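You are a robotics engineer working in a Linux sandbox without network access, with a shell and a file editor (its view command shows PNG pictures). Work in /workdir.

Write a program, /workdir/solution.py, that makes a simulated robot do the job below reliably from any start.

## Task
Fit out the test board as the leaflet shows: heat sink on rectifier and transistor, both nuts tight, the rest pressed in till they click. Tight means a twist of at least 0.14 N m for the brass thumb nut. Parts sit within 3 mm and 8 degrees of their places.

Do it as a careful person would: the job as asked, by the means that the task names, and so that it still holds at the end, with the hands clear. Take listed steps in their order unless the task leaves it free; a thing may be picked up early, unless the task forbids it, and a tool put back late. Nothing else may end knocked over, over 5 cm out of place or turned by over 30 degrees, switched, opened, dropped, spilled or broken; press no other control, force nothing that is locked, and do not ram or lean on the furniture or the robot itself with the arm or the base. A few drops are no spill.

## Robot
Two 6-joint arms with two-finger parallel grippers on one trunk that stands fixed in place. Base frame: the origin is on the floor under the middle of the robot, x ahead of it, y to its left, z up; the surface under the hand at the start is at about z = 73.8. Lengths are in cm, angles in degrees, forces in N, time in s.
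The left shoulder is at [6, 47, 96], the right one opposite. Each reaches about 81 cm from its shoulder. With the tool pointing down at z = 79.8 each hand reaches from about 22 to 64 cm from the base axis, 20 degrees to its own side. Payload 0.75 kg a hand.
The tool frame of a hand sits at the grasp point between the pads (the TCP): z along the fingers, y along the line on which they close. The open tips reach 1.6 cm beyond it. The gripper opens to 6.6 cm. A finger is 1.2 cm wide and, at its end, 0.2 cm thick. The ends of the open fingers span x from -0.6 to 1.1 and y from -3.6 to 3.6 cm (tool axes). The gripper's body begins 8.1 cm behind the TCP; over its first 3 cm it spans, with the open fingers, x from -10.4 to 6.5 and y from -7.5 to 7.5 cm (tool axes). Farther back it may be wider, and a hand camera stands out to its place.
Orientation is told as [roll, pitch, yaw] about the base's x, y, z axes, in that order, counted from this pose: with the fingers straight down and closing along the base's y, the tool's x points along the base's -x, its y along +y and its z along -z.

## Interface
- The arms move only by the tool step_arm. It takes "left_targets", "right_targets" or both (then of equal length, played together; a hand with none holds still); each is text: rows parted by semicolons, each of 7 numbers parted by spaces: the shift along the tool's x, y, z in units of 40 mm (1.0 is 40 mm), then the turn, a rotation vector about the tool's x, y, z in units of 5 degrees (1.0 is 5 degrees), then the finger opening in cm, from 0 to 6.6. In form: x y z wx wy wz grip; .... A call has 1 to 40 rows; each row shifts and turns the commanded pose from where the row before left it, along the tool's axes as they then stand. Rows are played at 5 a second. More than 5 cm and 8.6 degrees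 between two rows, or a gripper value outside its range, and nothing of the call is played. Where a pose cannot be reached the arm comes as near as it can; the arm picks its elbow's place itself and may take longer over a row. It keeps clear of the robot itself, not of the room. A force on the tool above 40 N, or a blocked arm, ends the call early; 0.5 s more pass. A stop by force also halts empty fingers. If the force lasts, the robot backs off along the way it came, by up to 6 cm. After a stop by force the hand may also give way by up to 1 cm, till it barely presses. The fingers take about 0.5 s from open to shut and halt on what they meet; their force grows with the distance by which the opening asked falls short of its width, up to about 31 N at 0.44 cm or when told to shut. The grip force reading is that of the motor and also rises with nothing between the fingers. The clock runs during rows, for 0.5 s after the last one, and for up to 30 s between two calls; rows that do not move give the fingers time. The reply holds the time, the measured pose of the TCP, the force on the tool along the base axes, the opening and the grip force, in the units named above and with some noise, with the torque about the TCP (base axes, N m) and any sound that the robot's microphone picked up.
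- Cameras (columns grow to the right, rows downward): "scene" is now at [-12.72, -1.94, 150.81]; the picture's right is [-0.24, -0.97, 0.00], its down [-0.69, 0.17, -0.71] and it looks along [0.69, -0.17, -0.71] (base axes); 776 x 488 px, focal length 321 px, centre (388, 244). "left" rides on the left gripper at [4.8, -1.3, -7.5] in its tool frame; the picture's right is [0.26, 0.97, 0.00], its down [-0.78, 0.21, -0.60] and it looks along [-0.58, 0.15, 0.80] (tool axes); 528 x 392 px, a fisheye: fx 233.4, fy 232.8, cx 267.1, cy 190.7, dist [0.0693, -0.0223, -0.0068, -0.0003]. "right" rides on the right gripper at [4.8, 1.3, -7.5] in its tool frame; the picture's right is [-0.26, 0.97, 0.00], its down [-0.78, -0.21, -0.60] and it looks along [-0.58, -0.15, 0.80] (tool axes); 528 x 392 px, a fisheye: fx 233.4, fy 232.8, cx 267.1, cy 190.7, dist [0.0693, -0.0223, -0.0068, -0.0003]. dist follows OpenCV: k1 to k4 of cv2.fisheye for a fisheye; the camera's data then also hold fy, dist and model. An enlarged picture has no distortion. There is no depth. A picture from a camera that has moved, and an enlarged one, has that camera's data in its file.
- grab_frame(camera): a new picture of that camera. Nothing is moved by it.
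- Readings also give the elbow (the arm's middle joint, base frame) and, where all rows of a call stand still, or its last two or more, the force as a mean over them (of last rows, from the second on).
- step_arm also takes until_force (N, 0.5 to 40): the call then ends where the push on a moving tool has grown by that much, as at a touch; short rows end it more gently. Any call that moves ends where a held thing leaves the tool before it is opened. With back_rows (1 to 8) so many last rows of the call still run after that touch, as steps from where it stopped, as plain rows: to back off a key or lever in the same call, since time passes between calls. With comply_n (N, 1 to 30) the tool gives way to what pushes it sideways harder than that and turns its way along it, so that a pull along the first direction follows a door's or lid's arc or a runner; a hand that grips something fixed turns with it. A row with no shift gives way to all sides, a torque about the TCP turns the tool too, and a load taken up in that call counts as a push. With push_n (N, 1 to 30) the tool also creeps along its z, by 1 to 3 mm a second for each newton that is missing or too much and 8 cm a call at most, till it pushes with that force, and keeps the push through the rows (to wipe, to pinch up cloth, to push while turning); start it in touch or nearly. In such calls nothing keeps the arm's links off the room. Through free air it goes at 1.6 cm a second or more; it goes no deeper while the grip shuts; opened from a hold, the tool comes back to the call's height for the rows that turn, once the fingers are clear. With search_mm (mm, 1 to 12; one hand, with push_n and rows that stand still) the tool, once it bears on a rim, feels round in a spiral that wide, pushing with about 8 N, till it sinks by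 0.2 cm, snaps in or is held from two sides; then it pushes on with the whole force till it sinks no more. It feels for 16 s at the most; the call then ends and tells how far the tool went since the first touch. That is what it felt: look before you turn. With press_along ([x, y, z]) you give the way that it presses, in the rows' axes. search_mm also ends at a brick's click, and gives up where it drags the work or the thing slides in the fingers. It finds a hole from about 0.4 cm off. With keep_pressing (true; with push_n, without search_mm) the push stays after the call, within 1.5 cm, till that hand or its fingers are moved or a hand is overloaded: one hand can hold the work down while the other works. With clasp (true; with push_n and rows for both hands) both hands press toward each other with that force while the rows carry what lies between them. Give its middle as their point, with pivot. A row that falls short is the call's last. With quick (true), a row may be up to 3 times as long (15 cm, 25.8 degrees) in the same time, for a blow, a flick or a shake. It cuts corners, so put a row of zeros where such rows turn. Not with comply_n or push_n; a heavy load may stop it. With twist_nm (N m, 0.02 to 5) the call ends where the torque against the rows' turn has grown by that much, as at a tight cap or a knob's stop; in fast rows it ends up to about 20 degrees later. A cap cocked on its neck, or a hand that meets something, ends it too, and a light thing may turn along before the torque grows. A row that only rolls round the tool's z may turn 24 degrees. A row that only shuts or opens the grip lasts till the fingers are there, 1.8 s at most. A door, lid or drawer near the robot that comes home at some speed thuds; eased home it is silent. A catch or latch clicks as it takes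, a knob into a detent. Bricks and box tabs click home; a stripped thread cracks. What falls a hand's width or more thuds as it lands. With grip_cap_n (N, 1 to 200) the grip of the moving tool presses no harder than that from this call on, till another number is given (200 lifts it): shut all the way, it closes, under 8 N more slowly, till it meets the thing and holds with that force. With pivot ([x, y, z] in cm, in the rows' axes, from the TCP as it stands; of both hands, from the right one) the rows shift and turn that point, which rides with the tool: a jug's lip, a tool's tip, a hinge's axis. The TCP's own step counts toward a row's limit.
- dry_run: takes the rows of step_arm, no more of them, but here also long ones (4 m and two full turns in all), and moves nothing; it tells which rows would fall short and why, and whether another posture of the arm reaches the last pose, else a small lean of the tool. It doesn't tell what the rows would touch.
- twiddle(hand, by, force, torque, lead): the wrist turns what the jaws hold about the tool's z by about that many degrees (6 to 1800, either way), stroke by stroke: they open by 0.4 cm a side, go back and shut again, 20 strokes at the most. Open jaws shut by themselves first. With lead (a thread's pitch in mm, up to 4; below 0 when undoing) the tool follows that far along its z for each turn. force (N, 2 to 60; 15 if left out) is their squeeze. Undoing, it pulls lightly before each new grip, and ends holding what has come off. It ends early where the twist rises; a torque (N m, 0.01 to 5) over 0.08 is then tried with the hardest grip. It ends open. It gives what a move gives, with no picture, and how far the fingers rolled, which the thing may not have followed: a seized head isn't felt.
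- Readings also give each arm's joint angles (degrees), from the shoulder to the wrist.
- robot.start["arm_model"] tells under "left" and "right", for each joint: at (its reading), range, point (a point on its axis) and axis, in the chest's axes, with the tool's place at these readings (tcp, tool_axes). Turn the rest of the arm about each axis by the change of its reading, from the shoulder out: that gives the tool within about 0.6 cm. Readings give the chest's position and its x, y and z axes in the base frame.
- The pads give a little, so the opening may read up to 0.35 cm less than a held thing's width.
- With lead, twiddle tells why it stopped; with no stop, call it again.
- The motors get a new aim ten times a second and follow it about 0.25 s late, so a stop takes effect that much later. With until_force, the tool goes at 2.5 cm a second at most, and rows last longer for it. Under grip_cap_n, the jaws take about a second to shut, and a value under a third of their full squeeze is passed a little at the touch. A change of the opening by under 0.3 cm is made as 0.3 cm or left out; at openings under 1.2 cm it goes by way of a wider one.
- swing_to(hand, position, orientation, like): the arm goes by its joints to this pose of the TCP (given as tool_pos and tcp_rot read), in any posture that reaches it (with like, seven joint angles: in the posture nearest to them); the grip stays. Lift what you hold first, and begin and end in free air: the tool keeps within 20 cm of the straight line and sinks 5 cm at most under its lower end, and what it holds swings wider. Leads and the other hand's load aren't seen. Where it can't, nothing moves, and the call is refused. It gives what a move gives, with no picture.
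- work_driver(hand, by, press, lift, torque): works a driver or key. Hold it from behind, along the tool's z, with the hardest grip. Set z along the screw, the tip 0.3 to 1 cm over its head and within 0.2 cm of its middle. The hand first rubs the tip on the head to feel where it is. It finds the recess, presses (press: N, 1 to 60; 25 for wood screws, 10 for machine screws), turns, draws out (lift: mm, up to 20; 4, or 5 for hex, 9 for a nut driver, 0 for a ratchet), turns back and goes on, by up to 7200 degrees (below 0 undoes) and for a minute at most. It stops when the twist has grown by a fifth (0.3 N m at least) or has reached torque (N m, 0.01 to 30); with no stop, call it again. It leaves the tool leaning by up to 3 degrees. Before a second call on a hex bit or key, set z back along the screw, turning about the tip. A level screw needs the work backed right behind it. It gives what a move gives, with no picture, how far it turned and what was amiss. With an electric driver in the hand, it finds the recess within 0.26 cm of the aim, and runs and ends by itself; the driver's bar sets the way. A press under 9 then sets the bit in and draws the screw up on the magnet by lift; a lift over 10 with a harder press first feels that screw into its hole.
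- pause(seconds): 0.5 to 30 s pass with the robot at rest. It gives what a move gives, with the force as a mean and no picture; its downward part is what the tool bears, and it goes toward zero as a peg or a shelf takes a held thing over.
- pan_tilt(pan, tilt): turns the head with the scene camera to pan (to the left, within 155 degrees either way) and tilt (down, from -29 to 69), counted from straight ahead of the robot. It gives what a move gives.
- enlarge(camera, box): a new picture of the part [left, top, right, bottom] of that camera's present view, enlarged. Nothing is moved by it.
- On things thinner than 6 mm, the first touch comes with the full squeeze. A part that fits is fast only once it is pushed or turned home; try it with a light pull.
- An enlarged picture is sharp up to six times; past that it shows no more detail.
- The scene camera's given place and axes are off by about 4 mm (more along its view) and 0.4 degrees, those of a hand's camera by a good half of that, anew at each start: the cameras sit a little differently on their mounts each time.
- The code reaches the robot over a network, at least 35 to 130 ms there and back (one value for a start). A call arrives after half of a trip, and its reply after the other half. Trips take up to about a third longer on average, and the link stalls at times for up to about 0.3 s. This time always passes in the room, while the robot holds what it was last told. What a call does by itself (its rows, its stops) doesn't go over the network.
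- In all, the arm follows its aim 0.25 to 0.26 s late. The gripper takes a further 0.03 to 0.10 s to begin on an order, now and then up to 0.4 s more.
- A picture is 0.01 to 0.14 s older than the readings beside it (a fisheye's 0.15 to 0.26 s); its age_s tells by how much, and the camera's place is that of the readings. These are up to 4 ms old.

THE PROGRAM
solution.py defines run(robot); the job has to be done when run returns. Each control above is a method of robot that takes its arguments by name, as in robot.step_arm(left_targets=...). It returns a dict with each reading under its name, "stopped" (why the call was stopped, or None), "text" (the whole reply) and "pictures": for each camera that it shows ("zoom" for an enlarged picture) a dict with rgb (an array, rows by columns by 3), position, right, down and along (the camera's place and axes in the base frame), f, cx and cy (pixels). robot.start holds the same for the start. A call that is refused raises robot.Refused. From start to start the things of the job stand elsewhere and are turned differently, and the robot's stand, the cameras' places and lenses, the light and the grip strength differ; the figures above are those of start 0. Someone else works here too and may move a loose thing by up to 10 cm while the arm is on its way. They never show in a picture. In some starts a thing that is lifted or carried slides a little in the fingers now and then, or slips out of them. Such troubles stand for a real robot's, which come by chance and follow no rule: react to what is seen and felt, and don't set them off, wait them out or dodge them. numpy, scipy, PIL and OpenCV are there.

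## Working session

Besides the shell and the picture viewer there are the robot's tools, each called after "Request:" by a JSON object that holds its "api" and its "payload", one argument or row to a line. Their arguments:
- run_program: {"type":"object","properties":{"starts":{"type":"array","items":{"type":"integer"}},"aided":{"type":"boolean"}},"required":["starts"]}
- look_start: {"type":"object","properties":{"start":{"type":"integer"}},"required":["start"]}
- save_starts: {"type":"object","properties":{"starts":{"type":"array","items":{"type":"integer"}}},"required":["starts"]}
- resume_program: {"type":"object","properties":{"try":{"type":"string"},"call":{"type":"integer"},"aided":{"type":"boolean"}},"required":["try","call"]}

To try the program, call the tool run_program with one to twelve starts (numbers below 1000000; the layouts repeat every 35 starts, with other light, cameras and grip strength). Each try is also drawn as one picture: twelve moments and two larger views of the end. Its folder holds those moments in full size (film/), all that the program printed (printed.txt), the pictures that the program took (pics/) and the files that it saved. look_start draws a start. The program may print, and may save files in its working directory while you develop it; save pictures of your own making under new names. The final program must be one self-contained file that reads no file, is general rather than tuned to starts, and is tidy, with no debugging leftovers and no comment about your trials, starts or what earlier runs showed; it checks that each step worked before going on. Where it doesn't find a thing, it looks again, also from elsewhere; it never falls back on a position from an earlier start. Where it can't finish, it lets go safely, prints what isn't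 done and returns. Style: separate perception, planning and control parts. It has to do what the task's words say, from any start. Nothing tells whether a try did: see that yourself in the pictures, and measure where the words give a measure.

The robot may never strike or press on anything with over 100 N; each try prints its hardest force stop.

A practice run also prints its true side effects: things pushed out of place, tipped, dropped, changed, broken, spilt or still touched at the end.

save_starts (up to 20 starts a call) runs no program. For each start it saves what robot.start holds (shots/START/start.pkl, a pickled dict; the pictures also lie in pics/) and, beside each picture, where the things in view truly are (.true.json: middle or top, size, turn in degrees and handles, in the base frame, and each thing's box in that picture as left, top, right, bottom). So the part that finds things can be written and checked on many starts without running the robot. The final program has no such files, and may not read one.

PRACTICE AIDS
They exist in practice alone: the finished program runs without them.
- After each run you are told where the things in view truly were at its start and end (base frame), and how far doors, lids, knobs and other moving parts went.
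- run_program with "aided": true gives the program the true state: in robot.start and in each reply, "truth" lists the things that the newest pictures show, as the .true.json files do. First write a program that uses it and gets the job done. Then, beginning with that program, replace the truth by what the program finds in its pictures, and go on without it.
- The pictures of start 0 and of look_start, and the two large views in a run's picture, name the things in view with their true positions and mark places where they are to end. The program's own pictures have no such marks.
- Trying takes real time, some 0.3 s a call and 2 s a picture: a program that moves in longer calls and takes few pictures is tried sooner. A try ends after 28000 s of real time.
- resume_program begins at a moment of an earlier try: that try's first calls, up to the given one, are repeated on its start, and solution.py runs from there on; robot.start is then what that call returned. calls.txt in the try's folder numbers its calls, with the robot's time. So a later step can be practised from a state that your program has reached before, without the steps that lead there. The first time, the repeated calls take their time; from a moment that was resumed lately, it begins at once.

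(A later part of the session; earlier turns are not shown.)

View /workdir/runs/054_start32/film.png

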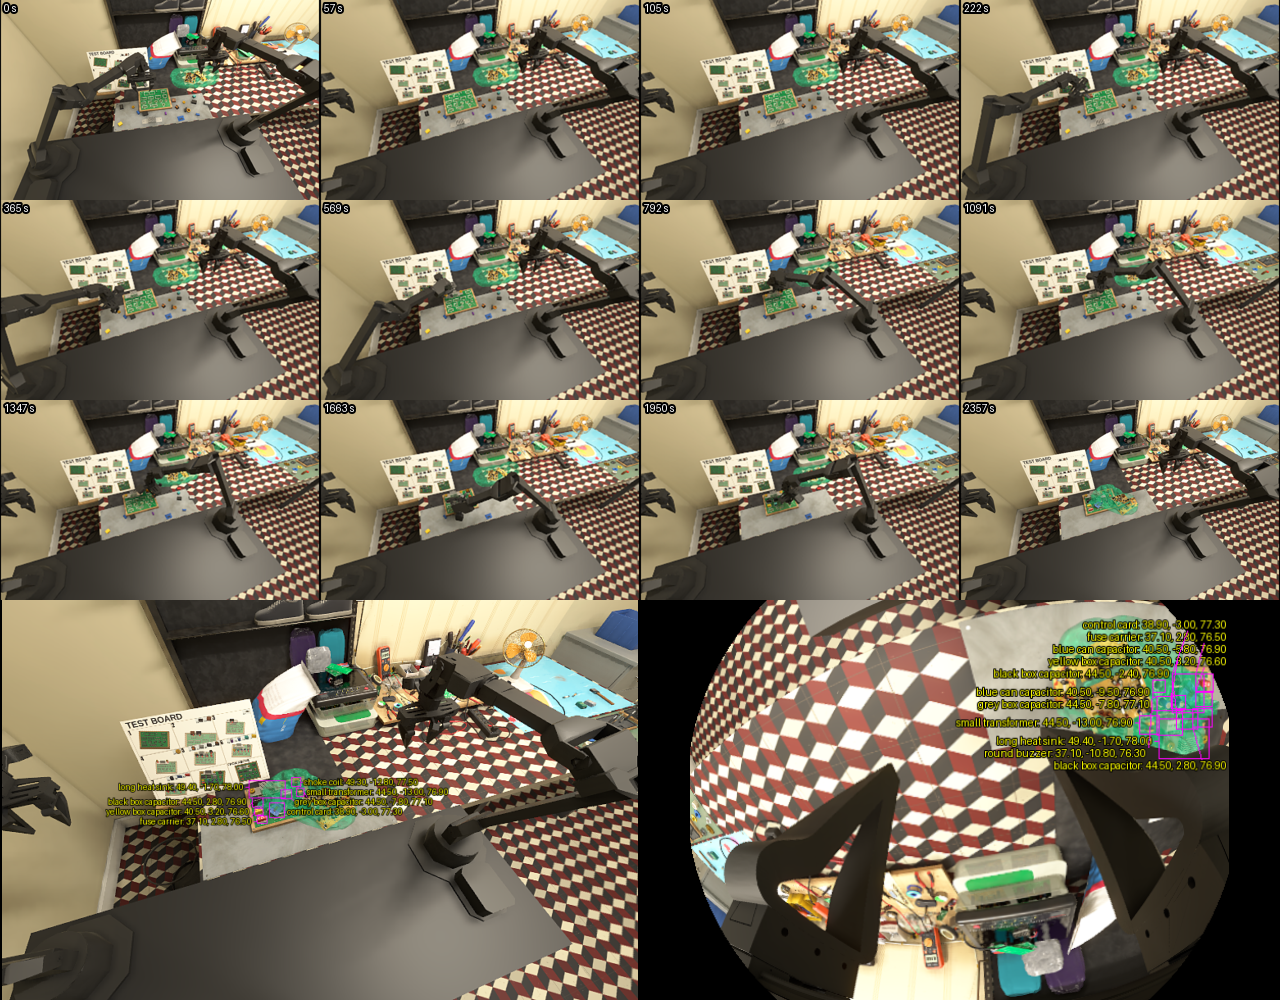

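View /workdir/runs/054_start1311/film.png

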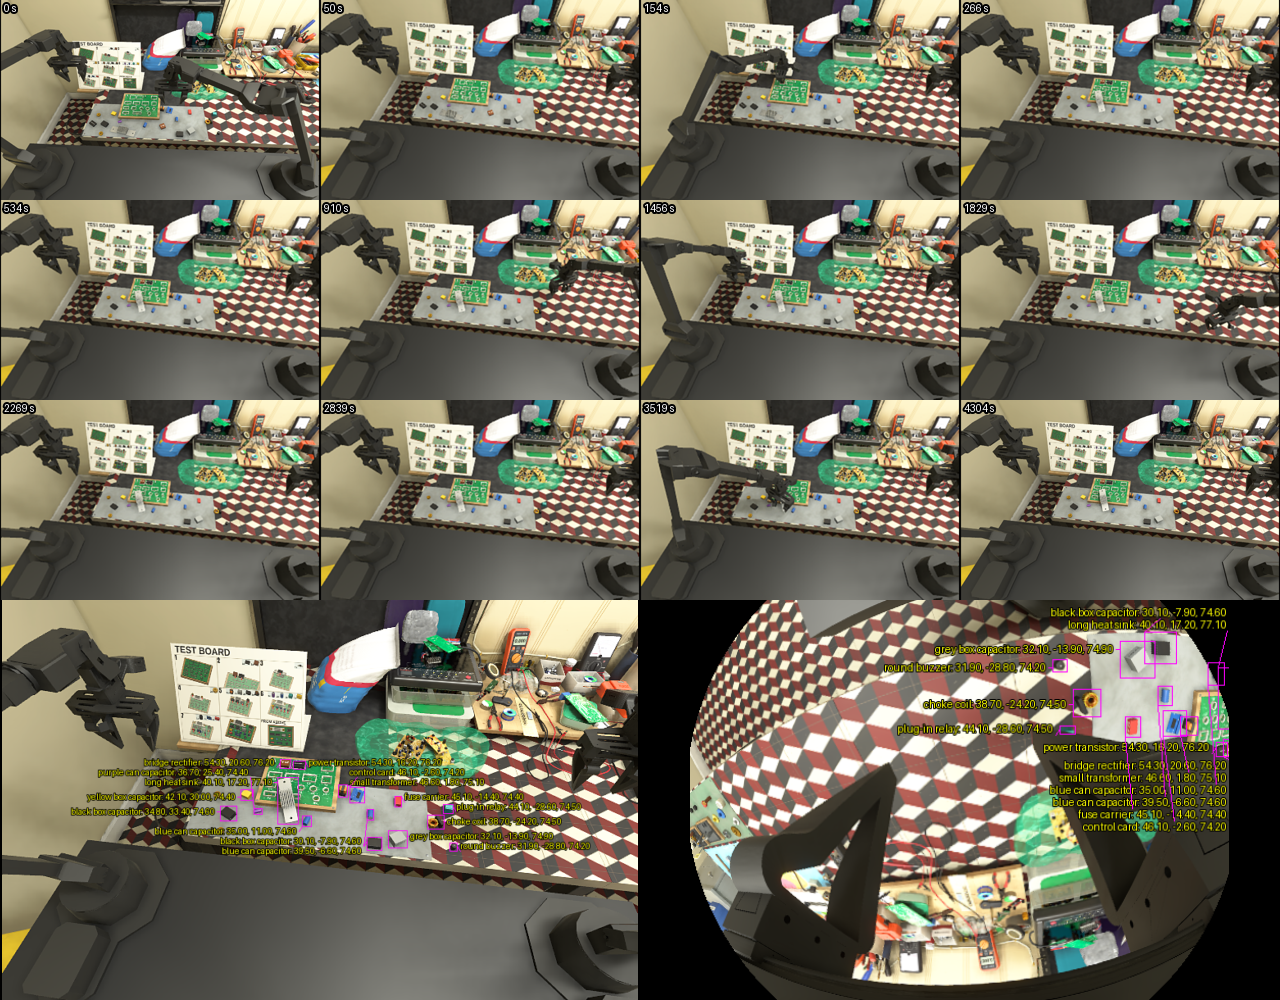

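```bash
cd /workdir; wc -l src/*; ls dev; cat dev/final.sh dev/mk.sh; cat dev/lib.py
```

```text
    95 src/a_geom.py
   114 src/b_shape.py
   334 src/c_models.py
   198 src/d_view.py
   117 src/e_kin.py
   121 src/f_rig.py
   257 src/g_find.py
   331 src/g_scene.py
   445 src/h_plan.py
   158 src/j_arm.py
   480 src/k_skills.py
   163 src/m_job.py
  2813 total
al.sh
base0.py
bfit.pkl
board.pkl
cans.pkl
crop.py
devarm.py
dims.py
e1.py
e10.py
e11.py
e12.py
e13.py
e14.py
e2.py
e3.py
e4.py
e5.py
e6.py
e7.py
e8.py
e9.py
ed.py
endpics.py
f1.pkl
f1.py
f2.py
f3.py
final.sh
harness.py
lg.sh
lib.py
mk.sh
mont.py
n1.py
n10.py
n11.py
n2.py
n3.py
n4.py
n5.py
n6.py
n7.py
n8.py
n9.py
ns.py
obs.pkl
ov.py
ovs.py
partfits.pkl
pf_choke.pkl
pf_contr.pkl
pf_heat .pkl
pf_trans.pkl
pv.py
q1.py
q2.py
q3.py
q4.py
q5.py
q6.py
q7.py
r1.py
r2.py
r3.py
r4.py
r5.py
r6.py
r7.py
r8.py
r9.py
recal.py
rig0.pkl
rig12.pkl
rig5.pkl
s1.py
s2.py
s3.py
s4.py
s5.py
s6.py
st.sh
t1.py
t2.py
t3.py
t4.py
t5.py
t6.py
t7.py
t8.py
t9.py
u1.py
u2.py
u3.py
u4.py
u5.py
u6.py
u7.py
u8.py
v1.py
w1.py
w2.py
w3.py
w4.py
walls.py
x1.py
x2.py
x3.py
x4.py
x5.py
x6.py
x7.py
y1.py
y2.py
y3.py
y4.py
y5.py
y6.py
z1.py
z2.py
z3.py
z4.py
z5.py
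z6.py
z7.py
z8.py
#!/bin/bash
cd /workdir; python3 - <<'P'
import glob,re
parts=[''.join(l for l in open(f) if not l.rstrip().endswith('#DEV')).strip('\n') for f in sorted(glob.glob('src/*.py'))]
open('final.py','w').write('\n\n\n'.join(parts)+'\n')
P
python3 -m py_compile final.py
#!/bin/bash
cd /workdir; cat src/*.py dev/harness.py $1 > solution.py; python3 -m py_compile solution.py
import glob,os,pickle,json,time
for _f in sorted(glob.glob("/workdir/src/*.py"))+["/workdir/dev/harness.py"]:
    exec(compile(open(_f).read(),_f,'exec'))
np.set_printoptions(suppress=True,linewidth=200)
def draw(view,items,sc=2,crop=None):
    im=cv2.resize(np.clip(view.image,0,255).astype(np.uint8),None,fx=sc,fy=sc,interpolation=cv2.INTER_CUBIC)
    for shape,T,col in items:
        i,p,a,o=shape.seen_from(apply(inverse(T),view.eye))
        w=apply(T,p); w=w[view.shows(w)] if len(w) else w
        for u,v in (view.project(w)+0.5)*sc-0.5: cv2.circle(im,(int(u*16),int(v*16)),12,col,-1,cv2.LINE_AA,4)
    return im
def savim(im,f='/workdir/pics/m.png'): cv2.imwrite(f,np.ascontiguousarray(im[...,::-1]))
def tile(ims,cols,size=None):
    if size: ims=[cv2.resize(m,size,interpolation=cv2.INTER_AREA) for m in ims]
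    h=max(m.shape[0] for m in ims); w=max(m.shape[1] for m in ims)
    W=np.zeros((h*((len(ims)+cols-1)//cols),w*cols,3),np.uint8)
    for i,m in enumerate(ims): W[(i//cols)*h:(i//cols)*h+m.shape[0],(i%cols)*w:(i%cols)*w+m.shape[1]]=m
    return W
def Q(r,h): return np.delete(np.array(r[h+'_joint angles'],float),2)
NAMES={'bridge rectifier':'rectifier','power transistor':'transistor','long heat sink':'heat sink','choke coil':'choke','black box capacitor':'black capacitor','grey box capacitor':'grey capacitor','small transformer':'transformer','yellow box capacitor':'yellow capacitor','plug-in relay':'relay','blue can capacitor':'blue can','purple can capacitor':'purple can','fuse carrier':'fuse carrier','control card':'control card','round buzzer':'buzzer','brass thumb nut':'nut'}
def true_pose(x,sign=1):
    k=KINDS[NAMES[x['name']]]; R=turn('z',x['yaw'])@turn('x',sign*x['tilt'])
    return k,pose(R,np.array(x['centre'])-R@k.middle)
def loadrig(s):
    rig=Rig(pickle.load(open(f'/workdir/shots/{s}/start.pkl','rb'))); rig.errors,rig.first_guess=pickle.load(open(f'/workdir/dev/rig{s}.pkl','rb'))
    rig.errors=np.r_[rig.errors,np.zeros(42-len(rig.errors))]; rig.correct_chains()
    return rig
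STARTS=[0,1,2,3,7,8,10,11,14,16]
def loadrun(d,cp='cal2'):
    c=pickle.load(open(f'/workdir/runs/{d}/{cp}.pkl','rb')); rig=Rig(c['start']); rig.errors,rig.first_guess,rig.sightings=c['rig']
    rig.errors=np.r_[rig.errors,np.zeros(42-len(rig.errors))]; rig.correct_chains()
    return rig,c
def mkview(rig,rec):
    tag,h,pic,q,w,now=rec; v=rig.view(pic,h,q)
    if h!='scene':
        T=rig.chains[h].forward(v.reading); v.blockers=[(T@pose(None,[0,k*w/2,0]),FINGERS[k],.12) for k in (1,-1)]
    return v
def loadviews(d): return pickle.load(open(f'/workdir/runs/{d}/views.pkl','rb'))
def plot(X,Y,title='',size=(700,260),lim=None):
    X=np.array(X,float); Y=np.array(Y,float).reshape(len(X),-1); im=np.full((size[1],size[0],3),255,np.uint8)
    lo,hi=lim or (np.nanmin(Y),np.nanmax(Y))
    px=lambda x:(x-X.min())/(np.ptp(X)+1e-9)*(size[0]-50)+45; py=lambda y:size[1]-20-(np.clip(y,lo,hi)-lo)/(hi-lo)*(size[1]-35)
    for y in np.linspace(lo,hi,5): cv2.line(im,(45,int(py(y))),(size[0],int(py(y))),(210,210,210)); cv2.putText(im,'%.2f'%y,(0,int(py(y))+4),0,.4,(0,0,0))
    for x in np.linspace(X.min(),X.max(),9)[:-1]: cv2.putText(im,'%.0f'%x,(int(px(x)),size[1]-4),0,.4,(0,0,0))
    for y,c in zip(Y.T,[(220,0,0),(0,160,0),(0,0,230),(200,150,0),(160,0,200),(0,170,170)]):
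        p=np.int32(np.c_[px(X),py(y)]); cv2.polylines(im,[p],False,c,1,cv2.LINE_AA)
        for u in p: cv2.circle(im,tuple(map(int,u)),2,c,-1)
    cv2.putText(im,title,(50,12),0,.45,(0,0,0)); return im
import functools
@functools.lru_cache(4)
def runinfo(run):
    d='/workdir/runs/'+run
    calls=[int(l.split()[0]) for l in open(d+'/calls.txt') if 'enlarge' in l]
    pics=sorted(glob.glob(d+'/pics/*_zoom.png'),key=lambda f:int(f.split('/')[-1].split('_')[0]))
    cp=sorted(glob.glob(d+'/cp*.pkl'),key=lambda f:int(f.split('cp')[-1][:-4]))
    return dict(zip(calls[-len(pics):],pics)),load(cp[-1]),armlog(run)
def view_at(run,n):
    pics,job,log=runinfo(run); f=pics[max(k for k in pics if k<=n)]; p=json.load(open(f[:-4]+'.json')); p['rgb']=cv2.imread(f)[...,::-1]
    if p['position'][2]>140: return job.rig.view(p,'scene')
    qs={h:[r['q'] for r in log if r['hand']==h and r['n']<=n][-1] for h in HANDS}
    h=min(HANDS,key=lambda h:norm(job.rig.camera(h,qs[h])[:3,3]-p['position'])); v=job.rig.view(p,h,qs[h]); v.tool=job.rig.chains[h].forward(qs[h])
    return v
BOARDS=dict(enumerate([(53,5),(53,0),(58,0),(53,10),(53,5),(43,0),(53,5),(43,15),(58,-5),(58,5),(43,-5),(48,10),(48,0),(48,0),(43,0),(58,0),(48,15),(48,10),(48,15),(43,10)]))
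def true_board(s): return pose(turn('z',-90),(BOARDS[s][0]+.3,BOARDS[s][1]+.2,75.56))
```

```bash
cd /workdir && cat src/h_plan.py
```

```text
# =============================================================================================
# Planning: free space, grasps and regrasps
# =============================================================================================

def skin(solids, spacing):
    """Points spread over the faces of solids."""
    points = []
    for solid in solids:
        for a, b, c in solid.corners[solid.hull.simplices]:
            count = math.ceil(max(norm(b - a), norm(c - a), norm(c - b)) / spacing * 2)
            points += [a + (b - a) * i / count + (c - a) * j / count
                       for i in range(count + 1) for j in range(count + 1 - i)]
    points = np.array(points)
    _, first = np.unique(np.floor(points / spacing), axis=0, return_index=True)
    return np.vstack([points[first]] + [solid.corners for solid in solids])


BLADE_POINTS = skin(FINGERS[1][:1], 0.3)
BLADE_POINTS = BLADE_POINTS[BLADE_POINTS[:, 2] > -2.5]
FINGER_POINTS = np.vstack([BLADE_POINTS, skin(FINGERS[1], 1.0)])
PALM_POINTS = skin(PALM + [LENS], 1.5)
KEEL = np.vstack([solid.corners for solid in PALM + [LENS]])


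def finger_points(opening, points=FINGER_POINTS):
    points = points + (0.0, opening / 2, 0.0)
    return np.vstack([points, points * (1, -1, 1)])


class Terrain:
    """The height of everything on the table, seen from above."""

    CELL, LOW, HIGH = 0.1, np.array([0.0, -80.0]), np.array([90.0, 70.0])

    def __init__(self, board, parts, floor=TABLE_HEIGHT):
        self.heights = np.full(np.round((self.HIGH - self.LOW) / self.CELL).astype(int), floor, np.float32)
        self.board, self.floor, self.widened = board, floor, {}
        bodies = [apply(board, body.corners) for body in BOARD_BODIES + BAG]
        bodies += [apply(part.pose, solid.corners) for part in parts for solid in part.kind.solids]
        for corners in sorted(bodies, key=lambda corners: corners[:, 2].max()):
            outline = cv2.convexHull(np.int32((corners[:, 1::-1] - self.LOW[::-1]) / self.CELL * 16))
            cv2.fillConvexPoly(self.heights, outline, max(float(corners[:, 2].max()), floor), cv2.LINE_8, 4)
        self.heights[:round(DECK_FRONT / self.CELL)] = DECK_HEIGHT
        ys = self.LOW[1] + self.CELL * np.arange(self.heights.shape[1])
        self.heights[:round(PEDESTAL_FRONT / self.CELL), np.abs(ys) > PEDESTAL_SIDE] = PEDESTAL_HEIGHT
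        behind = self.heights[round((board[0, 3] + CLUTTER_BEHIND) / self.CELL):]
        slope = BOARD_HEIGHT + CLUTTER_SLOPE * self.CELL * np.arange(len(behind))
        behind[:] = np.minimum(slope, CLUTTER_HEIGHT)[:, None]

    def over(self, points, margin):
        """How far points lie above everything within a margin around them, less that margin."""
        if margin not in self.widened:
            cells = 2 * round(margin / self.CELL) + 1
            form = cv2.MORPH_ELLIPSE if margin < 1 else cv2.MORPH_RECT
            self.widened[margin] = cv2.dilate(self.heights, cv2.getStructuringElement(form, (cells, cells)))
        return points[..., 2] - self.widened[margin][self.cells(points)] - margin

    def cells(self, points):
        cells = np.rint((points[..., :2] - self.LOW) / self.CELL).astype(int)
        return tuple(np.moveaxis(np.clip(cells, 0, np.array(self.heights.shape) - 1), -1, 0))

    def room(self, points, level):
        """How far points lie from whatever rises over a level, and from the table's edges; negative inside."""
        taken = (self.heights > level + 0.4).astype(np.uint8)
        free = cv2.distanceTransform(1 - taken, cv2.DIST_L2, 5) - cv2.distanceTransform(taken, cv2.DIST_L2, 5)
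        local = points[..., :2] - self.board[:2, 3]
        edges = np.minimum(local[..., 0] - TABLE_FRONT, TABLE_LEFT - local[..., 1])
        return np.minimum(free[self.cells(points)] * self.CELL, edges + 1.0)

    def crowding(self, tools, opening, shut=None):
        """A cost for how near the gripper, open and shut to a width, comes to things; infinite if it touches."""
        if len(tools) > 300:
            return np.concatenate([self.crowding(half, opening, shut) for half in np.array_split(tools, 2)])
        fingers = np.vstack([finger_points(opening), finger_points(shut or opening, BLADE_POINTS)])
        fingers, palm = apply_each(tools, fingers), apply_each(tools, PALM_POINTS)
        cost = np.zeros(len(tools))
        for points, margin, price in ((fingers, 0.0, np.inf), (fingers, 0.1, 0.8), (fingers, 0.2, 0.25),
                                      (fingers, 0.4, 0.1), (palm, 0.3, np.inf), (palm, 0.8, 0.3), (palm, 1.5, 0.2)):
            cost[self.over(points, margin).min(1) < 0] += price
        return cost


def past_ridge(along, ridge=UP):
    """How much farther fingers that point some way should reach past a ridge or a round side, lest it squeeze out."""
    return 0.5 * max(abs(along @ ridge), abs(along[2])) * (along - (along @ ridge) * ridge)


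class Grasps:
    """All ways to hold a kind of part: the tool's poses in the part's frame, widths and costs."""

    def __init__(self, kind):
        found = []
        for at, half, cost, *ridge in kind.grips:
            across, width, endwise = unit(np.array(half, float)), 2 * norm(half), half[2] > 0
            blades = finger_points(width + 0.1, BLADE_POINTS)
            angles = range(0, 360 // len(kind.alike) if endwise else 360, 5)
            for angle, side in itertools.product(angles, (1, -1) if endwise else (1,)):
                along = from_rotvec(across * angle) @ ((1.0, 0.0, 0.0) if endwise else -UP)
                rot = np.column_stack([np.cross(side * across, along), side * across, along])
                reach = at + (0.08 + 0.22 * (1 - along[2] ** 2) ** 2) * along - rot @ TIP
                past = past_ridge(along, *ridge) * len(ridge)
                for shift, extra in ((past, 0.0), (0.0, 1.6 * norm(past)))[:1 + (norm(past) > 0.12)]:
                    tool = pose(rot, reach + shift)
                    if all(solid.depth(apply(tool, blades)).min() > 0 for solid in kind.solids):
                        found.append((tool, width, cost + extra))
        self.name = kind.name  #DEV
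        self.tools, self.widths, self.costs = (np.array(column) for column in zip(*found))


class Transfer:
    """One carry: which hand takes a part how, and the pose at which it sets it down, finally or not."""

    def __init__(self, hand, grasp, width, start, end, final):
        self.hand, self.grasp, self.width, self.start, self.end, self.final = hand, grasp, width, start, end, final


class Ratchet:
    """The tool's poses, a step of angle apart and clockwise, for one stroke on a nut that is right down.

    ease is less than 1 where the arm is so stretched that it moves unsteadily.
    """

    def __init__(self, hand, tools, step, opening, ease):
        self.hand, self.tools, self.step, self.opening = hand, tools, step, opening
        self.stroke = step * (len(tools) - 1)
        self.worth = ease * min(self.stroke, 240.0)

    def poses(self, angle, height):
        """Poses for a stroke of about so many degrees that begins at a height."""
        count = min(len(self.tools), 1 + max(1, round(angle / self.step)))
        first = (len(self.tools) - count) // 2
        return np.array([shifted(T, UP * max(0.0, height - PITCH * i * self.step / 360))
                         for i, T in enumerate(self.tools[first:first + count])])

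    def between(self, one, other):
        """The poses from the one turned most like one pose back to that most like another."""
        start, end = (np.abs(self.tools[:, :3, :3] - T[:3, :3]).sum((1, 2)).argmin() for T in (one, other))
        return self.tools[np.linspace(start, end, 1 + abs(end - start)).round().astype(int)]


def paced(path):
    """Every so many postures of a fine path, so that no joint has to hurry from one to the next."""
    effort = np.r_[0.0, np.cumsum((np.abs(np.diff(path, axis=0)) / (4, 3, 3, 7, 7, 8)).max(1))]
    marks = np.linspace(0, effort[-1], 1 + max(1, math.ceil(effort[-1])))[1:]
    return np.column_stack([np.interp(marks, effort, angles) for angles in path.T])


class Station:
    """Where a part may be, as poses with their prices, and the cost of each hand taking or leaving it by each grasp.

    The costs leave out the things around till crowding has been added.
    """

    def __init__(self, planner, kind, ways, terrain, spare, pressing=False):
        self.grasps, self.terrain, self.spare = planner.grasps(kind), terrain, spare
        self.poses = np.concatenate([T @ kind.alike for T, _ in ways])
        self.tools = self.poses[:, None] @ self.grasps.tools
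        above = (self.tools[..., 2, :3] @ KEEL.T).min(-1) + self.tools[..., 2, 3] > terrain.floor + 0.3
        self.all_costs = np.full((2, *above.shape), np.inf)
        self.all_costs[:, above] = [planner.strain(hand, self.tools[above], pressing) for hand in HANDS]
        self.all_costs += np.repeat([price for _, price in ways], len(kind.alike))[:, None]
        self.costs, self.complete = self.all_costs.min(1), False

    def keep_fingertips_over(self, level):
        """Adds a cost where a fingertip's corner comes so near a level that it might come to stand on it."""
        rise = self.tools[..., 2, :]
        lower = TIP_HALF_WIDTH * abs(rise[..., 0]) + self.grasps.widths / 2 * abs(rise[..., 1])
        self.all_costs += 3 * ramp(rise @ np.r_[TIP, 1.0] - lower - level, 0.36, 0.1)

    def add_crowding(self):
        for width in np.unique(self.grasps.widths):
            chosen = (self.all_costs < self.costs[:, None] + 4.5).any(0) & (self.grasps.widths == width)
            opening = min(width + self.spare, FULL_OPENING)
            self.all_costs[:, chosen] += self.terrain.crowding(self.tools[chosen], opening, width)
            self.all_costs[:, ~chosen & (self.grasps.widths == width)] = np.inf
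        self.costs, self.complete = self.all_costs.min(1), True

    def pose(self, hand, grasp):
        return self.poses[self.all_costs[hand, :, grasp].argmin()]


class Planner:
    """Plans views, the order of work, and the cheapest series of carries, by way of the table if need be."""

    ROOM_TO_PICK, ROOM_TO_FREE = 0.9, 0.5
    CARRY_COST = 1.5
    VIEWED = np.array([-2.5, 0.0, 7.5])

    def __init__(self, rig):
        self.rig = rig
        self.known_grasps, self.failures = {}, {}

    def grasps(self, kind):
        if kind not in self.known_grasps:
            self.known_grasps[kind] = Grasps(kind)
        return self.known_grasps[kind]

    def strain(self, hand, tools, pressing=False):
        """A cost for tool poses, infinite if they are out of reach.

        It grows with leaning, stretching, nearing the joints' limits or a pose where something went wrong
        and, to press, with seeing badly.
        """
        chain = self.rig.chains[hand]
        q = chain.posture(tools)
        room = chain.room(q)
        lean = np.degrees(np.arccos(np.clip(-tools[..., 2, 2], -1, 1)))
        cost = (lean / 70) ** 2 + np.maximum(0, 1 - room / (12 if pressing else 7)) ** 2 * 2
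        cost += 2 * np.maximum(0, 0.5 - room) + (np.maximum(0, 48 - q[..., 2]) / 20) ** 2
        if pressing:
            cost += 0.5 * (1 + tools[..., 2, :3] @ unit(TIP - np.array(CAMERA_PLACES[hand]) * (1, 0, 1))) ** 2
        for T in self.failures.get(hand, ()):
            near = np.linalg.norm(tools[..., :3, 3] - T[:3, 3], axis=-1) < 6
            cost += near * ramp((tools[..., :3, :3] * T[:3, :3]).sum((-1, -2)), 2.85, 3.0)
        return np.where((room > -1.5) & (lean < 64) & (q[..., 2] > 26), cost, np.inf)

    def board_views(self, hand):
        """Postures from which a hand's camera sees the board in many different ways."""
        chain, middle = self.rig.chains[hand], self.rig.board[:3, 3]
        heading = math.degrees(math.atan2(*(middle - chain.shoulder)[1::-1]))
        for distance, lean, aside, roll in ((26, 45, 0, 0), (42, 58, 0, 0), (19, 25, 0, 0), (22, 40, 35, -40),
                                            (22, 40, -35, 40), (20, 50, 0, 80), (24, 30, 0, 165), (20, 50, 0, -80)):
            sight = turn("z", heading + aside) @ turn("y", -lean)
            rot = sight @ TOOL_DOWN @ turn("z", roll) @ turn("y", 30)
            q = chain.solve(pose(rot, middle + distance * sight[:, 2] - rot @ CAMERA_PLACES[hand]), 3.0)
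            if q is not None:
                yield q

    def viewpoint(self, point, span, terrain, arms, axis=None, shunned=()):
        """The hand and posture for a close look at a thing of some span, along an axis and away from some eyes."""
        rots = np.array([turn("z", heading) @ turn("y", -lean) @ TOOL_DOWN @ turn("z", roll)
                         for lean in (0, 20, 40) for heading in range(0, 360, 30 if lean else 360)
                         for roll in range(0, 360, 30)])
        tools = np.array([pose(rot, point - rot @ self.VIEWED * stretch)
                          for rot in rots for stretch in (1, 1 + span / 8)])
        clear = terrain.over(apply_each(tools, np.vstack([finger_points(FULL_OPENING), PALM_POINTS])), 1.5).min(1) > 0
        best = []
        for hand, arm in arms.items():
            eyes = apply_each(tools, np.array([CAMERA_PLACES[hand]]))[:, 0] - point
            rays, q = unit(eyes), arm.chain.posture(tools)
            hidden = terrain.over(point + rays[:, None] * np.arange(0.5, 9, 0.5)[:, None], 0.2).min(1) < 0
            cost = self.strain(hand, tools) + 3 * hidden + 4 * (rays[:, 2] - 0.85) ** 2 + np.abs(q - arm.q).max(1) / 300
            cost += np.abs(np.linalg.norm(eyes, axis=1) - 14 - 0.6 * span) / 15
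            cost += 0.0 if axis is None else 4 * np.maximum(0, 0.65 - np.abs(rays @ axis))
            for eye in shunned:
                cost += 2 * np.maximum(0, rays @ unit(eye - point) - 0.5)
            cost = np.where(clear & np.isfinite(cost) & (arm.chain.room(q) > 3), cost, np.inf)
            best.append((cost.min(), hand, q[cost.argmin()]))
        cost, hand, q = min(best, key=lambda entry: entry[0])
        if not np.isfinite(cost):
            raise Unreachable("no hand can get a close look")
        return hand, q

    def staging_poses(self, kind, terrain, rests):
        """Poses at which a part might be set down, resting in some ways, at the roomiest spots near the board."""
        around = np.stack(np.meshgrid(np.arange(-17.0, -2, 0.5), np.arange(-26.0, 22, 0.5)), -1).reshape(-1, 2)
        points = np.c_[around + self.rig.board[:2, 3], np.full(len(around), TABLE_HEIGHT)]
        room, spots = terrain.room(points, terrain.floor), []
        merit = np.minimum(room, kind.span / 2 + 3.0) - 0.02 * np.abs(points[:, 1])
        for strip in range(4):
            best = np.where(np.digitize(around[:, 1], (-10, 0, 10)) == strip, merit, -np.inf).argmax()
            spots += [points[best]] * int(room[best] > min(kind.span / 2 + 0.6, 3.0))
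        rests = [pose(turn("z", yaw)) @ rest for rest in rests
                 for yaw in range(0, 360 if rest[2, 2] < 0.999 else 360 // len(kind.alike), 15)]
        body = skin(kind.solids, 0.4)
        poses = [shifted(rest, spot) for spot in spots for rest in rests]
        return [T for T in poses if terrain.over(apply(T, body), 0.4).min() > -0.5]

    def final_station(self, place, terrain):
        ways = [(self.rig.board @ T, price) for T, price in place.ways_to_leave()]
        station = Station(self, place.kind, ways, terrain, self.ROOM_TO_FREE, True)
        if place.fixing == LAID:
            station.keep_fingertips_over(self.rig.board[2, 3] + place.wall_height)
        station.add_crowding()
        return station

    def first_transfer(self, part, place, others):
        """The first carry on the best way of a part to a place, or None if there is no way."""
        kind, terrain = part.kind, Terrain(self.rig.board, others)
        floor = float(np.clip(part.corners[:, 2].min() - 0.05, TABLE_HEIGHT - 0.7, TABLE_HEIGHT))
        here = Station(self, kind, [(part.pose, 0.0)], Terrain(self.rig.board, others, floor), self.ROOM_TO_PICK)
        here.add_crowding()
        ends = [self.final_station(place, terrain)]
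        askew = 6.0 * (part.corners[:, 2].min() > BOARD_HEIGHT - 0.6)
        if not np.isfinite(here.costs.min()):
            return None
        if (here.costs + ends[0].costs + here.grasps.costs).min() + askew < self.CARRY_COST + 0.3:
            return self.cheapest_start(here, ends, askew)
        for common in (True, False):
            staging = self.staging_poses(kind, terrain, [rest for rest in RESTS[kind] if usual(kind, rest) == common])
            ends += [Station(self, kind, [(T, 0.0)], terrain, self.ROOM_TO_PICK) for T in staging]
            transfer = self.cheapest_start(here, ends, askew)
            if transfer:
                return transfer
        return None

    def cheapest_start(self, here, ends, toll):
        """The first carry of the cheapest series from a station to the first of some ends; a direct one pays a toll."""
        grasps = here.grasps
        carry = grasps.costs + self.CARRY_COST
        while True:
            costs = np.array([end.costs for end in ends])
            onward, after = np.r_[0.0, np.full(len(ends) - 1, np.inf)], np.zeros(len(ends), int)
            for _ in range(3):
                options = costs + onward[:, None, None]
                through = (costs + carry + options.min(0)).reshape(len(ends), -1)
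                onward[1:], after[1:] = through.min(1)[1:], options.argmin(0).ravel()[through.argmin(1)][1:]
            total = here.costs + carry + costs + np.r_[toll, onward[1:]][:, None, None]
            end, hand, grasp = np.unravel_index(total.argmin(), total.shape)
            if not np.isfinite(total.min()):
                return None
            unsure = [ends[i] for i in {end, after[end], after[after[end]]} if not ends[i].complete]
            if not unsure:
                note("plan", grasps.name, HANDS[hand], "final" if end == 0 else "stage", "cost %.1f w %.1f" % (total.min(), grasps.widths[grasp]), "lean", *[round(angle_between((T @ grasps.tools[grasp])[:3, 2], -UP)) for T in (here.pose(hand, grasp), ends[end].pose(hand, grasp))], "room", *[round(float(self.rig.chains[HANDS[hand]].room(self.rig.chains[HANDS[hand]].posture(T @ grasps.tools[grasp])))) for T in (here.pose(hand, grasp), ends[end].pose(hand, grasp))])  #DEV
                return Transfer(HANDS[hand], grasps.tools[grasp], grasps.widths[grasp], here.pose(hand, grasp),
                                ends[end].pose(hand, grasp), end == 0)
            for station in unsure:
                station.add_crowding()

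    def cost_to_leave(self, hold, poses, terrain):
        """The cost of leaving a part, as it is held, at each of some poses."""
        tools = poses @ inverse(hold.grip)
        cost = self.strain(hold.arm.hand, tools)
        reached = np.isfinite(cost)
        cost[reached] += terrain.crowding(tools[reached], min(hold.width + self.ROOM_TO_FREE, FULL_OPENING))
        return cost

    def pusher(self, spot, terrain):
        """The hand and the tool's pose for shut fingertips on a spot."""
        rots = [turn("z", heading) @ turn("y", -lean) @ TOOL_DOWN @ turn("z", roll) for roll in (0, 180)
                for lean in range(0, 61, 10) for heading in range(0, 360, 10)]
        corner = np.array([TIP_HALF_WIDTH, 0.0, 0.0])
        tools = np.array([pose(rot, spot - rot @ (TIP + np.sign(-rot[2, 0].round(2)) * corner)) for rot in rots])
        crowding = np.min([terrain.crowding(pose(None, UP * height) @ tools, 0.0) + price
                           for height, price in ((0.45, 0.0), (1.5, 9.0))], 0)
        costs = np.array([self.strain(hand, tools, True) + crowding for hand in HANDS])
        if not np.isfinite(costs.min()):
            raise Unreachable("no hand reaches the top of a part")
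        hand, best = np.unravel_index(costs.argmin(), costs.shape)
        return HANDS[hand], tools[best]

    def way_out(self, part, terrain):
        """A spot on top of a part, and the shift by which that is best drawn to bring the part into the open."""
        body = apply(part.pose, skin(part.kind.solids, 0.15))
        ways = circle(2.0, 24)
        swept = body[::5] + ways[:, None, None] * np.array([0.4, 1.0, 2.0])[:, None, None]
        way = ways[np.minimum(terrain.room(swept, body[:, 2].min()), 2.5).min(2).sum(1).argmax()]
        apart = np.linalg.norm((body - part.centre + 0.3 * way)[:, :2], axis=1)
        rolls = part.kind.folds == 0 and abs(part.pose[2, 2]) < 0.7
        return body[(body[:, 2] - 3 * np.maximum(apart - 0.1, 0)).argmax()], way * (1.6 if rolls else 2.5)

    def ratchets(self, foot, terrain, roll, opening, crowding):
        """All strokes with which a hand, rolled by an angle, can turn a nut at a point, with their merits."""
        pinch, depth = foot + UP * (KINDS["nut"].grips[0][0][2] + abs(roll) / 120), 0.2 - abs(roll) / 100
        step = 360 / FLUTES / 8
        for hand, lean in itertools.product(HANDS, range(0, 61, 3)):
            chain = self.rig.chains[hand]
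            outward = math.degrees(math.atan2(*(foot - chain.shoulder)[1::-1]))
            rots = [turn("z", outward + heading) @ turn("y", -lean) @ TOOL_DOWN @ turn("z", roll)
                    for heading in np.arange(170, -171, -step)]
            tools = np.array([pose(rot, pinch + depth * rot[:, 2] + 0.8 * past_ridge(rot[:, 2]) - rot @ TIP)
                              for rot in rots])
            q = chain.posture(tools)
            pace = np.abs(np.gradient(q, axis=0)).max(1) / step
            good = (chain.room(q) > 0.8) & (pace < 6) & (q[:, 2] > 26)
            good[good] = terrain.crowding(tools[good], opening) < crowding
            for chosen, ease in ((good & (q[:, 2] > 44), 1.0), (good & (q[:, 2] > 35), 0.55), (good, 0.15)):
                for usable, run in itertools.groupby(range(len(tools)), chosen.__getitem__):
                    run = list(run)
                    if usable and len(run) > 4:
                        ratchet = Ratchet(hand, tools[run], step, opening, ease)
                        yield ratchet.worth - 0.2 * lean - 3 * pace[run].max(), ratchet

    def ratchet(self, foot, terrain):
        """The best stroke for a nut; where room is scant, the fingers open less and one is raised."""
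        found = list(self.ratchets(foot, terrain, 0, 3.2, 0.9))
        for roll, crowding in ((0, 0.9), (8, 0.9), (-8, 0.9), (15, 2.0), (-15, 2.0)):
            if not any(ratchet.worth > 22 for _, ratchet in found):
                found += self.ratchets(foot, terrain, roll, 2.8, crowding)
        if not found:
            raise Mishap("no hand can turn the nut")
        best = max(found, key=lambda entry: entry[0])[1]
        note("ratchet", best.hand, best.stroke, best.opening, "lean", round(angle_between(best.tools[0][:3, 2], -UP)), "tilt %.0f" % np.degrees(best.tools[0][2, 1]), "elbow %.0f" % self.rig.chains[best.hand].posture(best.tools)[:, 2].min())  #DEV
        return best

    def next_place(self, places, parts):
        """Of the places of one step, the one that would get hardest to fill once the others are."""
        def cost(place, filled):
            added = [Part(other.kind, self.rig.board @ other.pose) for other in filled]
            station = self.final_station(place, Terrain(self.rig.board, parts + added))
            return min((station.costs + station.grasps.costs).min(), 20.0)

        def regret(place):
            return round(cost(place, [other for other in places if other is not place]) - cost(place, []), 1)

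        return max(places, key=regret) if len(places) > 1 else places[0]


def route(chain, q, goal, terrain, points, margin=1.2):
    """Postures from q to a goal posture: straight up, over all that is in the way, and straight down.

    points, in the tool frame, are kept clear of the terrain.
    """
    ends = [chain.forward(q), chain.forward(goal)]
    count = 3 + int(max(np.abs(goal - q).max() / 6, norm(ends[1][:3, 3] - ends[0][:3, 3]) / 2.5))
    shares = (1 - np.cos(np.linspace(0, np.pi, count))) / 2
    tools = np.array([chain.forward(q + share * (goal - q)) for share in shares])
    lifts = np.maximum(0, -terrain.over(apply_each(tools, points), margin).min(1))
    lifts = np.max([np.pad(lifts, 2, "edge")[i:i + count] for i in range(5)], 0)
    lifts = np.max(lifts - 0.8 * np.abs(np.subtract.outer(range(count), range(count))), 1)
    rising, sinking = (np.linspace(0, lift, 1 + math.ceil(lift / 0.9))[:-1] for lift in lifts[[0, -1]])
    path = chain.posture(np.array([shifted(ends[0], UP * lift) for lift in rising[1:]]
                                  + [shifted(T, UP * lift) for T, lift in zip(tools, lifts)]
                                  + [shifted(ends[1], UP * lift) for lift in sinking[::-1]]))
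    if not np.isfinite(path).all():
        raise Mishap("the arm can't rise over what is in its way")
    return path


class Hunch:
    """Weighted guesses of how far a held part truly is from where it is thought to be, narrowed by touch."""

    PLAY = 0.11

    def __init__(self, covariance, line_of_sight, doubt):
        covariance = covariance + np.eye(3) * doubt ** 2 + np.outer(line_of_sight, line_of_sight) * 0.15 ** 2
        self.errors = np.random.default_rng(0).multivariate_normal(np.zeros(3), covariance, 3000)
        self.errors[::5] *= 2.2
        self.weights = np.ones(len(self.errors))

    def add_height(self, height):
        """The part touched the rim, thought to be this far over it."""
        self.weights *= 0.02 + np.exp(-0.5 * ((height + self.errors[:, 2]) / 0.09) ** 2)

    def add_miss(self, at, trust):
        """The part came to rest on the rim, thought to be this far from the middle of the opening."""
        self.weights *= 1 - trust * ramp(np.abs(at + self.errors)[:, :2].max(1), self.PLAY + 0.05, self.PLAY - 0.03)

    def best_aim(self):
        """The sideways offset at which the part is likeliest to go in."""
        aims = grid(0.6, 0.04)
        across = np.linalg.norm(aims[:, None, :2] + self.errors[:, :2], axis=2)
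        return aims[(np.exp(-0.5 * (across / self.PLAY) ** 2) @ self.weights).argmax()]
```

```bash
cd /workdir && cat src/j_arm.py src/m_job.py
```

```text
# =============================================================================================
# Control: one arm
# =============================================================================================

class Arm:
    """Moves an arm by rows, leading each joint by what friction, weight and a wanted push take away.

    What is still missed at the end of a free move goes into a bias, which holds near that place.
    """

    PLAY = np.array([0.28, 0.27, 0.40, 0.12, 0.13, 0.30])
    PLAY_UNDER_WEIGHT = np.array([0.0, 0.064, 0.0, 0.0, 0.0, 0.0])
    SAG = np.array([0.0, 0.16, 0.15, 0.8, 0.5, 0.0])
    GIVE = np.array([0.6, 0.21, 0.21, 1.12, 0.54, 1.4])

    def __init__(self, robot, rig, hand):
        self.robot, self.hand = robot, hand
        self.chain, self.nominal = rig.chains[hand], rig.nominal[hand]
        self.opening = FULL_OPENING
        self.bias, self.doubt = np.zeros(6), 3.0
        self.play_of_joints = self.PLAY.copy()
        self.sounds, self.astray, self.calls = [], False, 0
        self.read(robot.start)
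        self.command = self.nominal.forward(self.q)

    def read(self, reply):
        self.reply = reply
        self.q = self.nominal.joints(read_tool(reply, self.hand), read_joints(reply, self.hand))
        self.width = reply[self.hand + "_width"]
        self.sounds += re.findall("snap|pop", "".join(re.findall("heard.*", reply.get("text", ""))))

    @property
    def tool(self):
        return self.chain.forward(self.q)

    @property
    def heard_click(self):
        """Whether a catch has taken, and not let go again, since the list of sounds was last emptied."""
        return self.sounds[-1:] == ["snap"]

    def aim(self, q, way=0.0, load=0.0):
        """The command that takes the joints to q, coming this way (per joint 1, -1, or 0 to rest there)."""
        weight = self.chain.weight(q)
        play = self.play_of_joints + self.PLAY_UNDER_WEIGHT * abs(weight)
        aim = q + way * play - self.SAG * weight + self.GIVE * load
        return nudged(self.nominal.forward(np.clip(aim, self.nominal.low, self.nominal.high)), self.bias)

    def swing(self, q):
        """A move by the joints through free air, after which the commanded pose is known exactly."""
        self.bias, self.doubt = np.zeros(6), 3.0
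        T = self.aim(q)
        angles = Rotation.from_matrix(T[:3, :3] @ TOOL_DOWN).as_euler("xyz", degrees=True)
        self.read(self.robot.swing_to(hand=self.hand, position=T[:3, 3].tolist(), orientation=angles.tolist(),
                                      like=np.insert(q, 2, 0.0).tolist()))
        self.command, self.astray, self.calls = T, False, 0

    def play(self, aims, openings=None, **options):
        """Sends commanded poses as rows."""
        openings = [self.opening] * len(aims) if openings is None else openings
        rows, last = [], self.command
        for aim, opening in zip(aims, openings):
            start, step = last, difference(aim, last)
            count = 1 + int(max(norm(step[:3]) / 4.6, norm(step[3:]) / 8.2))
            for i in range(count):
                between = nudged(start, step * (i + 1) / count)
                relative = inverse(last) @ between
                rows.append((between, np.r_[relative[:3, 3] / 4, to_rotvec(relative[:3, :3]) / 5, opening]))
                last = between
        for first in range(0, len(rows), 40):
            batch = rows[first:first + 40]
            text = ";".join(" ".join("%.5f" % value for value in row) for _, row in batch)
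            self.read(self.robot.step_arm(**{self.hand + "_targets": text}, **options))
            self.command, self.opening, self.calls = batch[-1][0], batch[-1][1][6], self.calls + 1
            trouble = self.reply["stopped"] or "".join(re.findall("out of reach.*", self.reply["text"]))
            if trouble:
                self.command, self.astray = self.nominal.forward(self.q), True
                raise (Slip if "left the tool" in trouble else Mishap)(f"the {self.hand} arm stopped: {trouble}")

    def aims(self, path, loads=None):
        """Commands for joint postures, one a row, each with the torques that the joints are to give."""
        aims, last, way = [], self.q, np.zeros(6)
        for i, q in enumerate(path):
            moving = np.abs(q - last) > 0.03
            way, last = np.where(moving, np.sign(q - last), way), np.where(moving, q, last)
            aims.append(self.aim(q, way, 0.0 if loads is None else loads[i]))
        return aims

    def follow(self, path, opening=None, familiar=False):
        """Goes through joint postures and comes to rest at the last, in free air; a new opening is taken halfway.

        familiar tells that the bias was learnt there.
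        """
        path = [self.chain.eased(q) for q in path]
        goal = self.nominal.forward(path[-1])
        change = difference(goal, self.nominal.forward(self.q))
        distance = 0.0 if familiar else norm(change[:3]) + norm(change[3:]) / 3
        self.bias *= max(0.0, 1 - distance / 60)
        self.doubt = min(3.0, self.doubt + (0.1 if familiar else 0.03) + (distance / 12) ** 2)
        aims = self.aims(path)
        aims += aims[-1:] * 2 + [self.aim(path[-1])]
        self.play(aims, [self.opening if opening is None or 2 * i < len(path) else opening for i in range(len(aims))])
        self.learn_play(*self.nominal.posture(np.array(aims[-2:]))[:, 0])
        gain = self.doubt / (self.doubt + 1)
        self.bias += gain * np.clip(difference(goal, self.nominal.forward(self.q)), -0.6, 0.6)
        self.doubt *= 1 - gain

    def close_in(self, tool):
        """Corrects the way to a pose till the fingertips are there or stand on something; tells their miss."""
        miss, before = apply(self.tool, TIP) - apply(tool, TIP), 1.1
        for _ in range(4):
            if norm(miss) < 0.17 or miss[2] > max(0.3, before - 0.06):
                break
            self.follow(self.line(tool))
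            miss, before = apply(self.tool, TIP) - apply(tool, TIP), miss[2]
        return miss

    def learn_play(self, leading, resting):
        """Learns the waist's play from how far it stayed behind the last command that led it."""
        if abs(leading - resting) > 0.05:
            behind = np.clip(np.sign(leading - resting) * (leading - self.q[0]), 0.1, 0.5)
            self.play_of_joints[0] += 0.08 * (behind - self.play_of_joints[0])

    def bear_down(self, path, force, rows=3, kept=0.0):
        """Goes through joint postures, keeping one downward push at the fingertips, and then builds up another."""
        path = [self.chain.eased(q) for q in path]
        forces = np.r_[np.full(len(path), kept), np.linspace(kept, force, rows + 1)[1:], force]
        self.play(self.aims(path + path[-1:] * (rows + 1), np.outer(forces, self.chain.torques(path[-1], 1.0))))

    def line(self, *poses, step=0.5, start=None):
        """Postures along straight ways through tool poses."""
        tools, start = [], self.tool if start is None else start
        for T in poses:
            change = difference(T, start)
            count = max(1, math.ceil(max(norm(change[:3]), norm(change[3:]) / 4) / step))
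            tools += [nudged(start, change * (i + 1) / count) for i in range(count)]
            start = T
        path = self.chain.posture(np.array(tools))
        if not np.isfinite(path).all():
            raise Mishap("a pose is out of reach")
        return path

    def rise(self, height):
        self.follow(self.line(shifted(self.tool, UP * height)))

    def relax(self):
        """Takes all push off the tool where it stands."""
        self.play([self.aim(self.q)] * 2)

    def regain(self):
        """After a stop, whose commanded pose isn't told, rises into free air and takes up a known one."""
        if self.astray:
            self.rise(4.0)
            self.swing(self.chain.posture(shifted(self.tool, UP)))

    def set_fingers(self, opening, **options):
        self.play([self.command] * 3, [opening] * 3, **options)


# =============================================================================================
# The job
# =============================================================================================

class Job:
    """Works through the leaflet, and gets over mishaps by looking again and trying anew."""

    TRIES_IN_A_ROW, TRIES_IN_ALL = 15, 60

    def __init__(self, robot):
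        self.troubles = (Mishap, robot.Refused, ValueError, IndexError)
        self.rig = Rig(robot.start)
        self.arms = {hand: Arm(robot, self.rig, hand) for hand in HANDS}
        self.scene = Scene(robot, self.rig, self.arms)
        self.planner = Planner(self.rig)
        self.worker = Worker(self.rig, self.arms, self.scene, self.planner)
        self.prepared = self.checked = False

    def prepare(self):
        """Clears the view, finds the board, calibrates both arms against it and finds the parts."""
        for hand, arm in self.arms.items():
            arm.swing(arm.chain.posture(Worker.PARKING[hand]))
        self.scene.find_board()
        for hand, arm in self.arms.items():
            seen = 0
            for q in self.planner.board_views(hand):
                self.worker.travel(arm, q)
                seen += self.scene.sight_board(hand)
            if seen < 2:
                raise Mishap(f"the {hand} hand's camera doesn't show the board")
        self.survey()
        self.prepared = True

    def survey(self):
        self.worker.clear_view()
        pictures = self.scene.overview()
        self.scene.survey(pictures)
        if self.scene.missing():
            self.scene.search(pictures, anyhow=True)
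        note("survey: missing", [kind.name for kind in self.scene.missing()])  #DEV

    def searches(self):
        """Looks for the missing parts ever more thoroughly, and yields before and after each look."""
        yield
        for _ in range(2):
            self.survey()
            yield
        for point in self.scene.scan_points():
            with contextlib.suppress(Unreachable):
                self.scene.search([Features(self.worker.close_look(point, 18.0), point)], anyhow=True)
                yield

    def choice(self, place):
        """The loose part that is meant for a place; of two of a kind, the left one goes to the left place."""
        parts = sorted(self.scene.loose(place.kind), key=lambda part: -part.centre[1])
        rank = sum(other.kind is place.kind and other.at[0] < place.at[0] for other in self.scene.open_places())
        there = [part for part in parts if norm(part.centre - apply(self.rig.board, place.at)) < 2.0]
        return there[0] if there else parts[min(rank, len(parts) - 1)]

    def part_for(self, place):
        """A loose part for a place, which a close look has borne out."""
        for _ in self.searches():
            while self.scene.loose(place.kind):
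                with contextlib.suppress(NotThere):
                    part = self.choice(place)
                    self.worker.inspect(part)
                    return part
        self.scene.refuted.clear()
        raise Mishap(f"no {place.kind.name} is found")

    def bring(self, place):
        """Takes a part to a place, regrasping it on the table as needed, and fixes it there."""
        worker, part = self.worker, self.part_for(place)
        fix = {LAID: worker.lay, SCREWED: worker.screw, CLICKED: worker.click}[place.fixing]
        for _ in range(9):
            worker.inspect(part)
            if worker.fix_as_it_sits(part, place):
                break
            transfer = self.planner.first_transfer(part, place, self.scene.others(part))
            if not transfer:
                worker.drag(part)
            elif worker.pick(part, transfer):
                if transfer.final:
                    fix(place, inverse(self.rig.board) @ transfer.end)
                    break
                worker.put_down(transfer.end)
        else:
            raise Mishap(f"the {place.kind.name} keeps lying wrong")
        part.place = place

    def free_hands(self):
        """Sets down what is still held, and takes both arms out of the way."""
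        worker, hold = self.worker, self.worker.hold
        if hold and not hold.renew():
            worker.hold = None
            self.scene.forget(hold.part)
        for arm in self.arms.values():
            if arm.astray and not (worker.hold and hold.arm is arm):
                arm.set_fingers(min(max(arm.width + 0.8, 3.0), FULL_OPENING), grip_cap_n=Worker.FULL_GRIP)
            arm.regain()
        if worker.hold:
            worker.set_aside()
        worker.clear_view()

    def recover(self):
        """Frees the hands after a mishap, notes where they were, and looks at the board and the table anew."""
        for hand, arm in self.arms.items():
            if not self.worker.parked(arm):
                self.planner.failures.setdefault(hand, []).append(arm.tool)
        self.free_hands()
        self.scene.review()
        self.survey()

    def advance(self):
        """Does the next thing that the leaflet asks for; at the end, looks whether all is still in place."""
        places = self.scene.open_places()
        step = [place for place in places if place.step == places[0].step]
        if not self.prepared:
            self.prepare()
        elif (not step or step[0].fixing == CLICKED) and not self.worker.nuts_tight:
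            self.worker.tighten_nuts()
        elif step:
            self.bring(self.planner.next_place(step, [part for part in self.scene.parts if part.place]))
        else:
            self.worker.clear_view()
            self.scene.review()
            self.checked = not self.scene.open_places()

    def build(self):
        in_a_row = in_all = 0
        while not self.checked and in_a_row < self.TRIES_IN_A_ROW and in_all < self.TRIES_IN_ALL:
            try:
                if in_a_row and self.prepared:
                    self.recover()
                self.advance()
                in_a_row, self.planner.failures = 0, {}
                on_progress(self)  #DEV
            except self.troubles as trouble:
                in_a_row, in_all = in_a_row + 1, in_all + 1
                print("Trouble:", trouble)
                on_mishap(self)  #DEV

    def give_up(self):
        """Lets go safely and tells what isn't done."""
        for _ in range(2 * self.prepared):
            try:
                self.free_hands()
            except self.troubles as trouble:
                print("Trouble:", trouble)
        undone = [f"{place.kind.name} not in place" for place in self.scene.open_places()]
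        undone += ["nuts not tight"] * (not self.worker.nuts_tight)
        print("Not done:", ", ".join(undone) or "the last check of the board")


def run(robot):
    job = Job(robot)
    job.build()
    if job.checked:
        print("The board is fitted out.")
    else:
        job.give_up()
```

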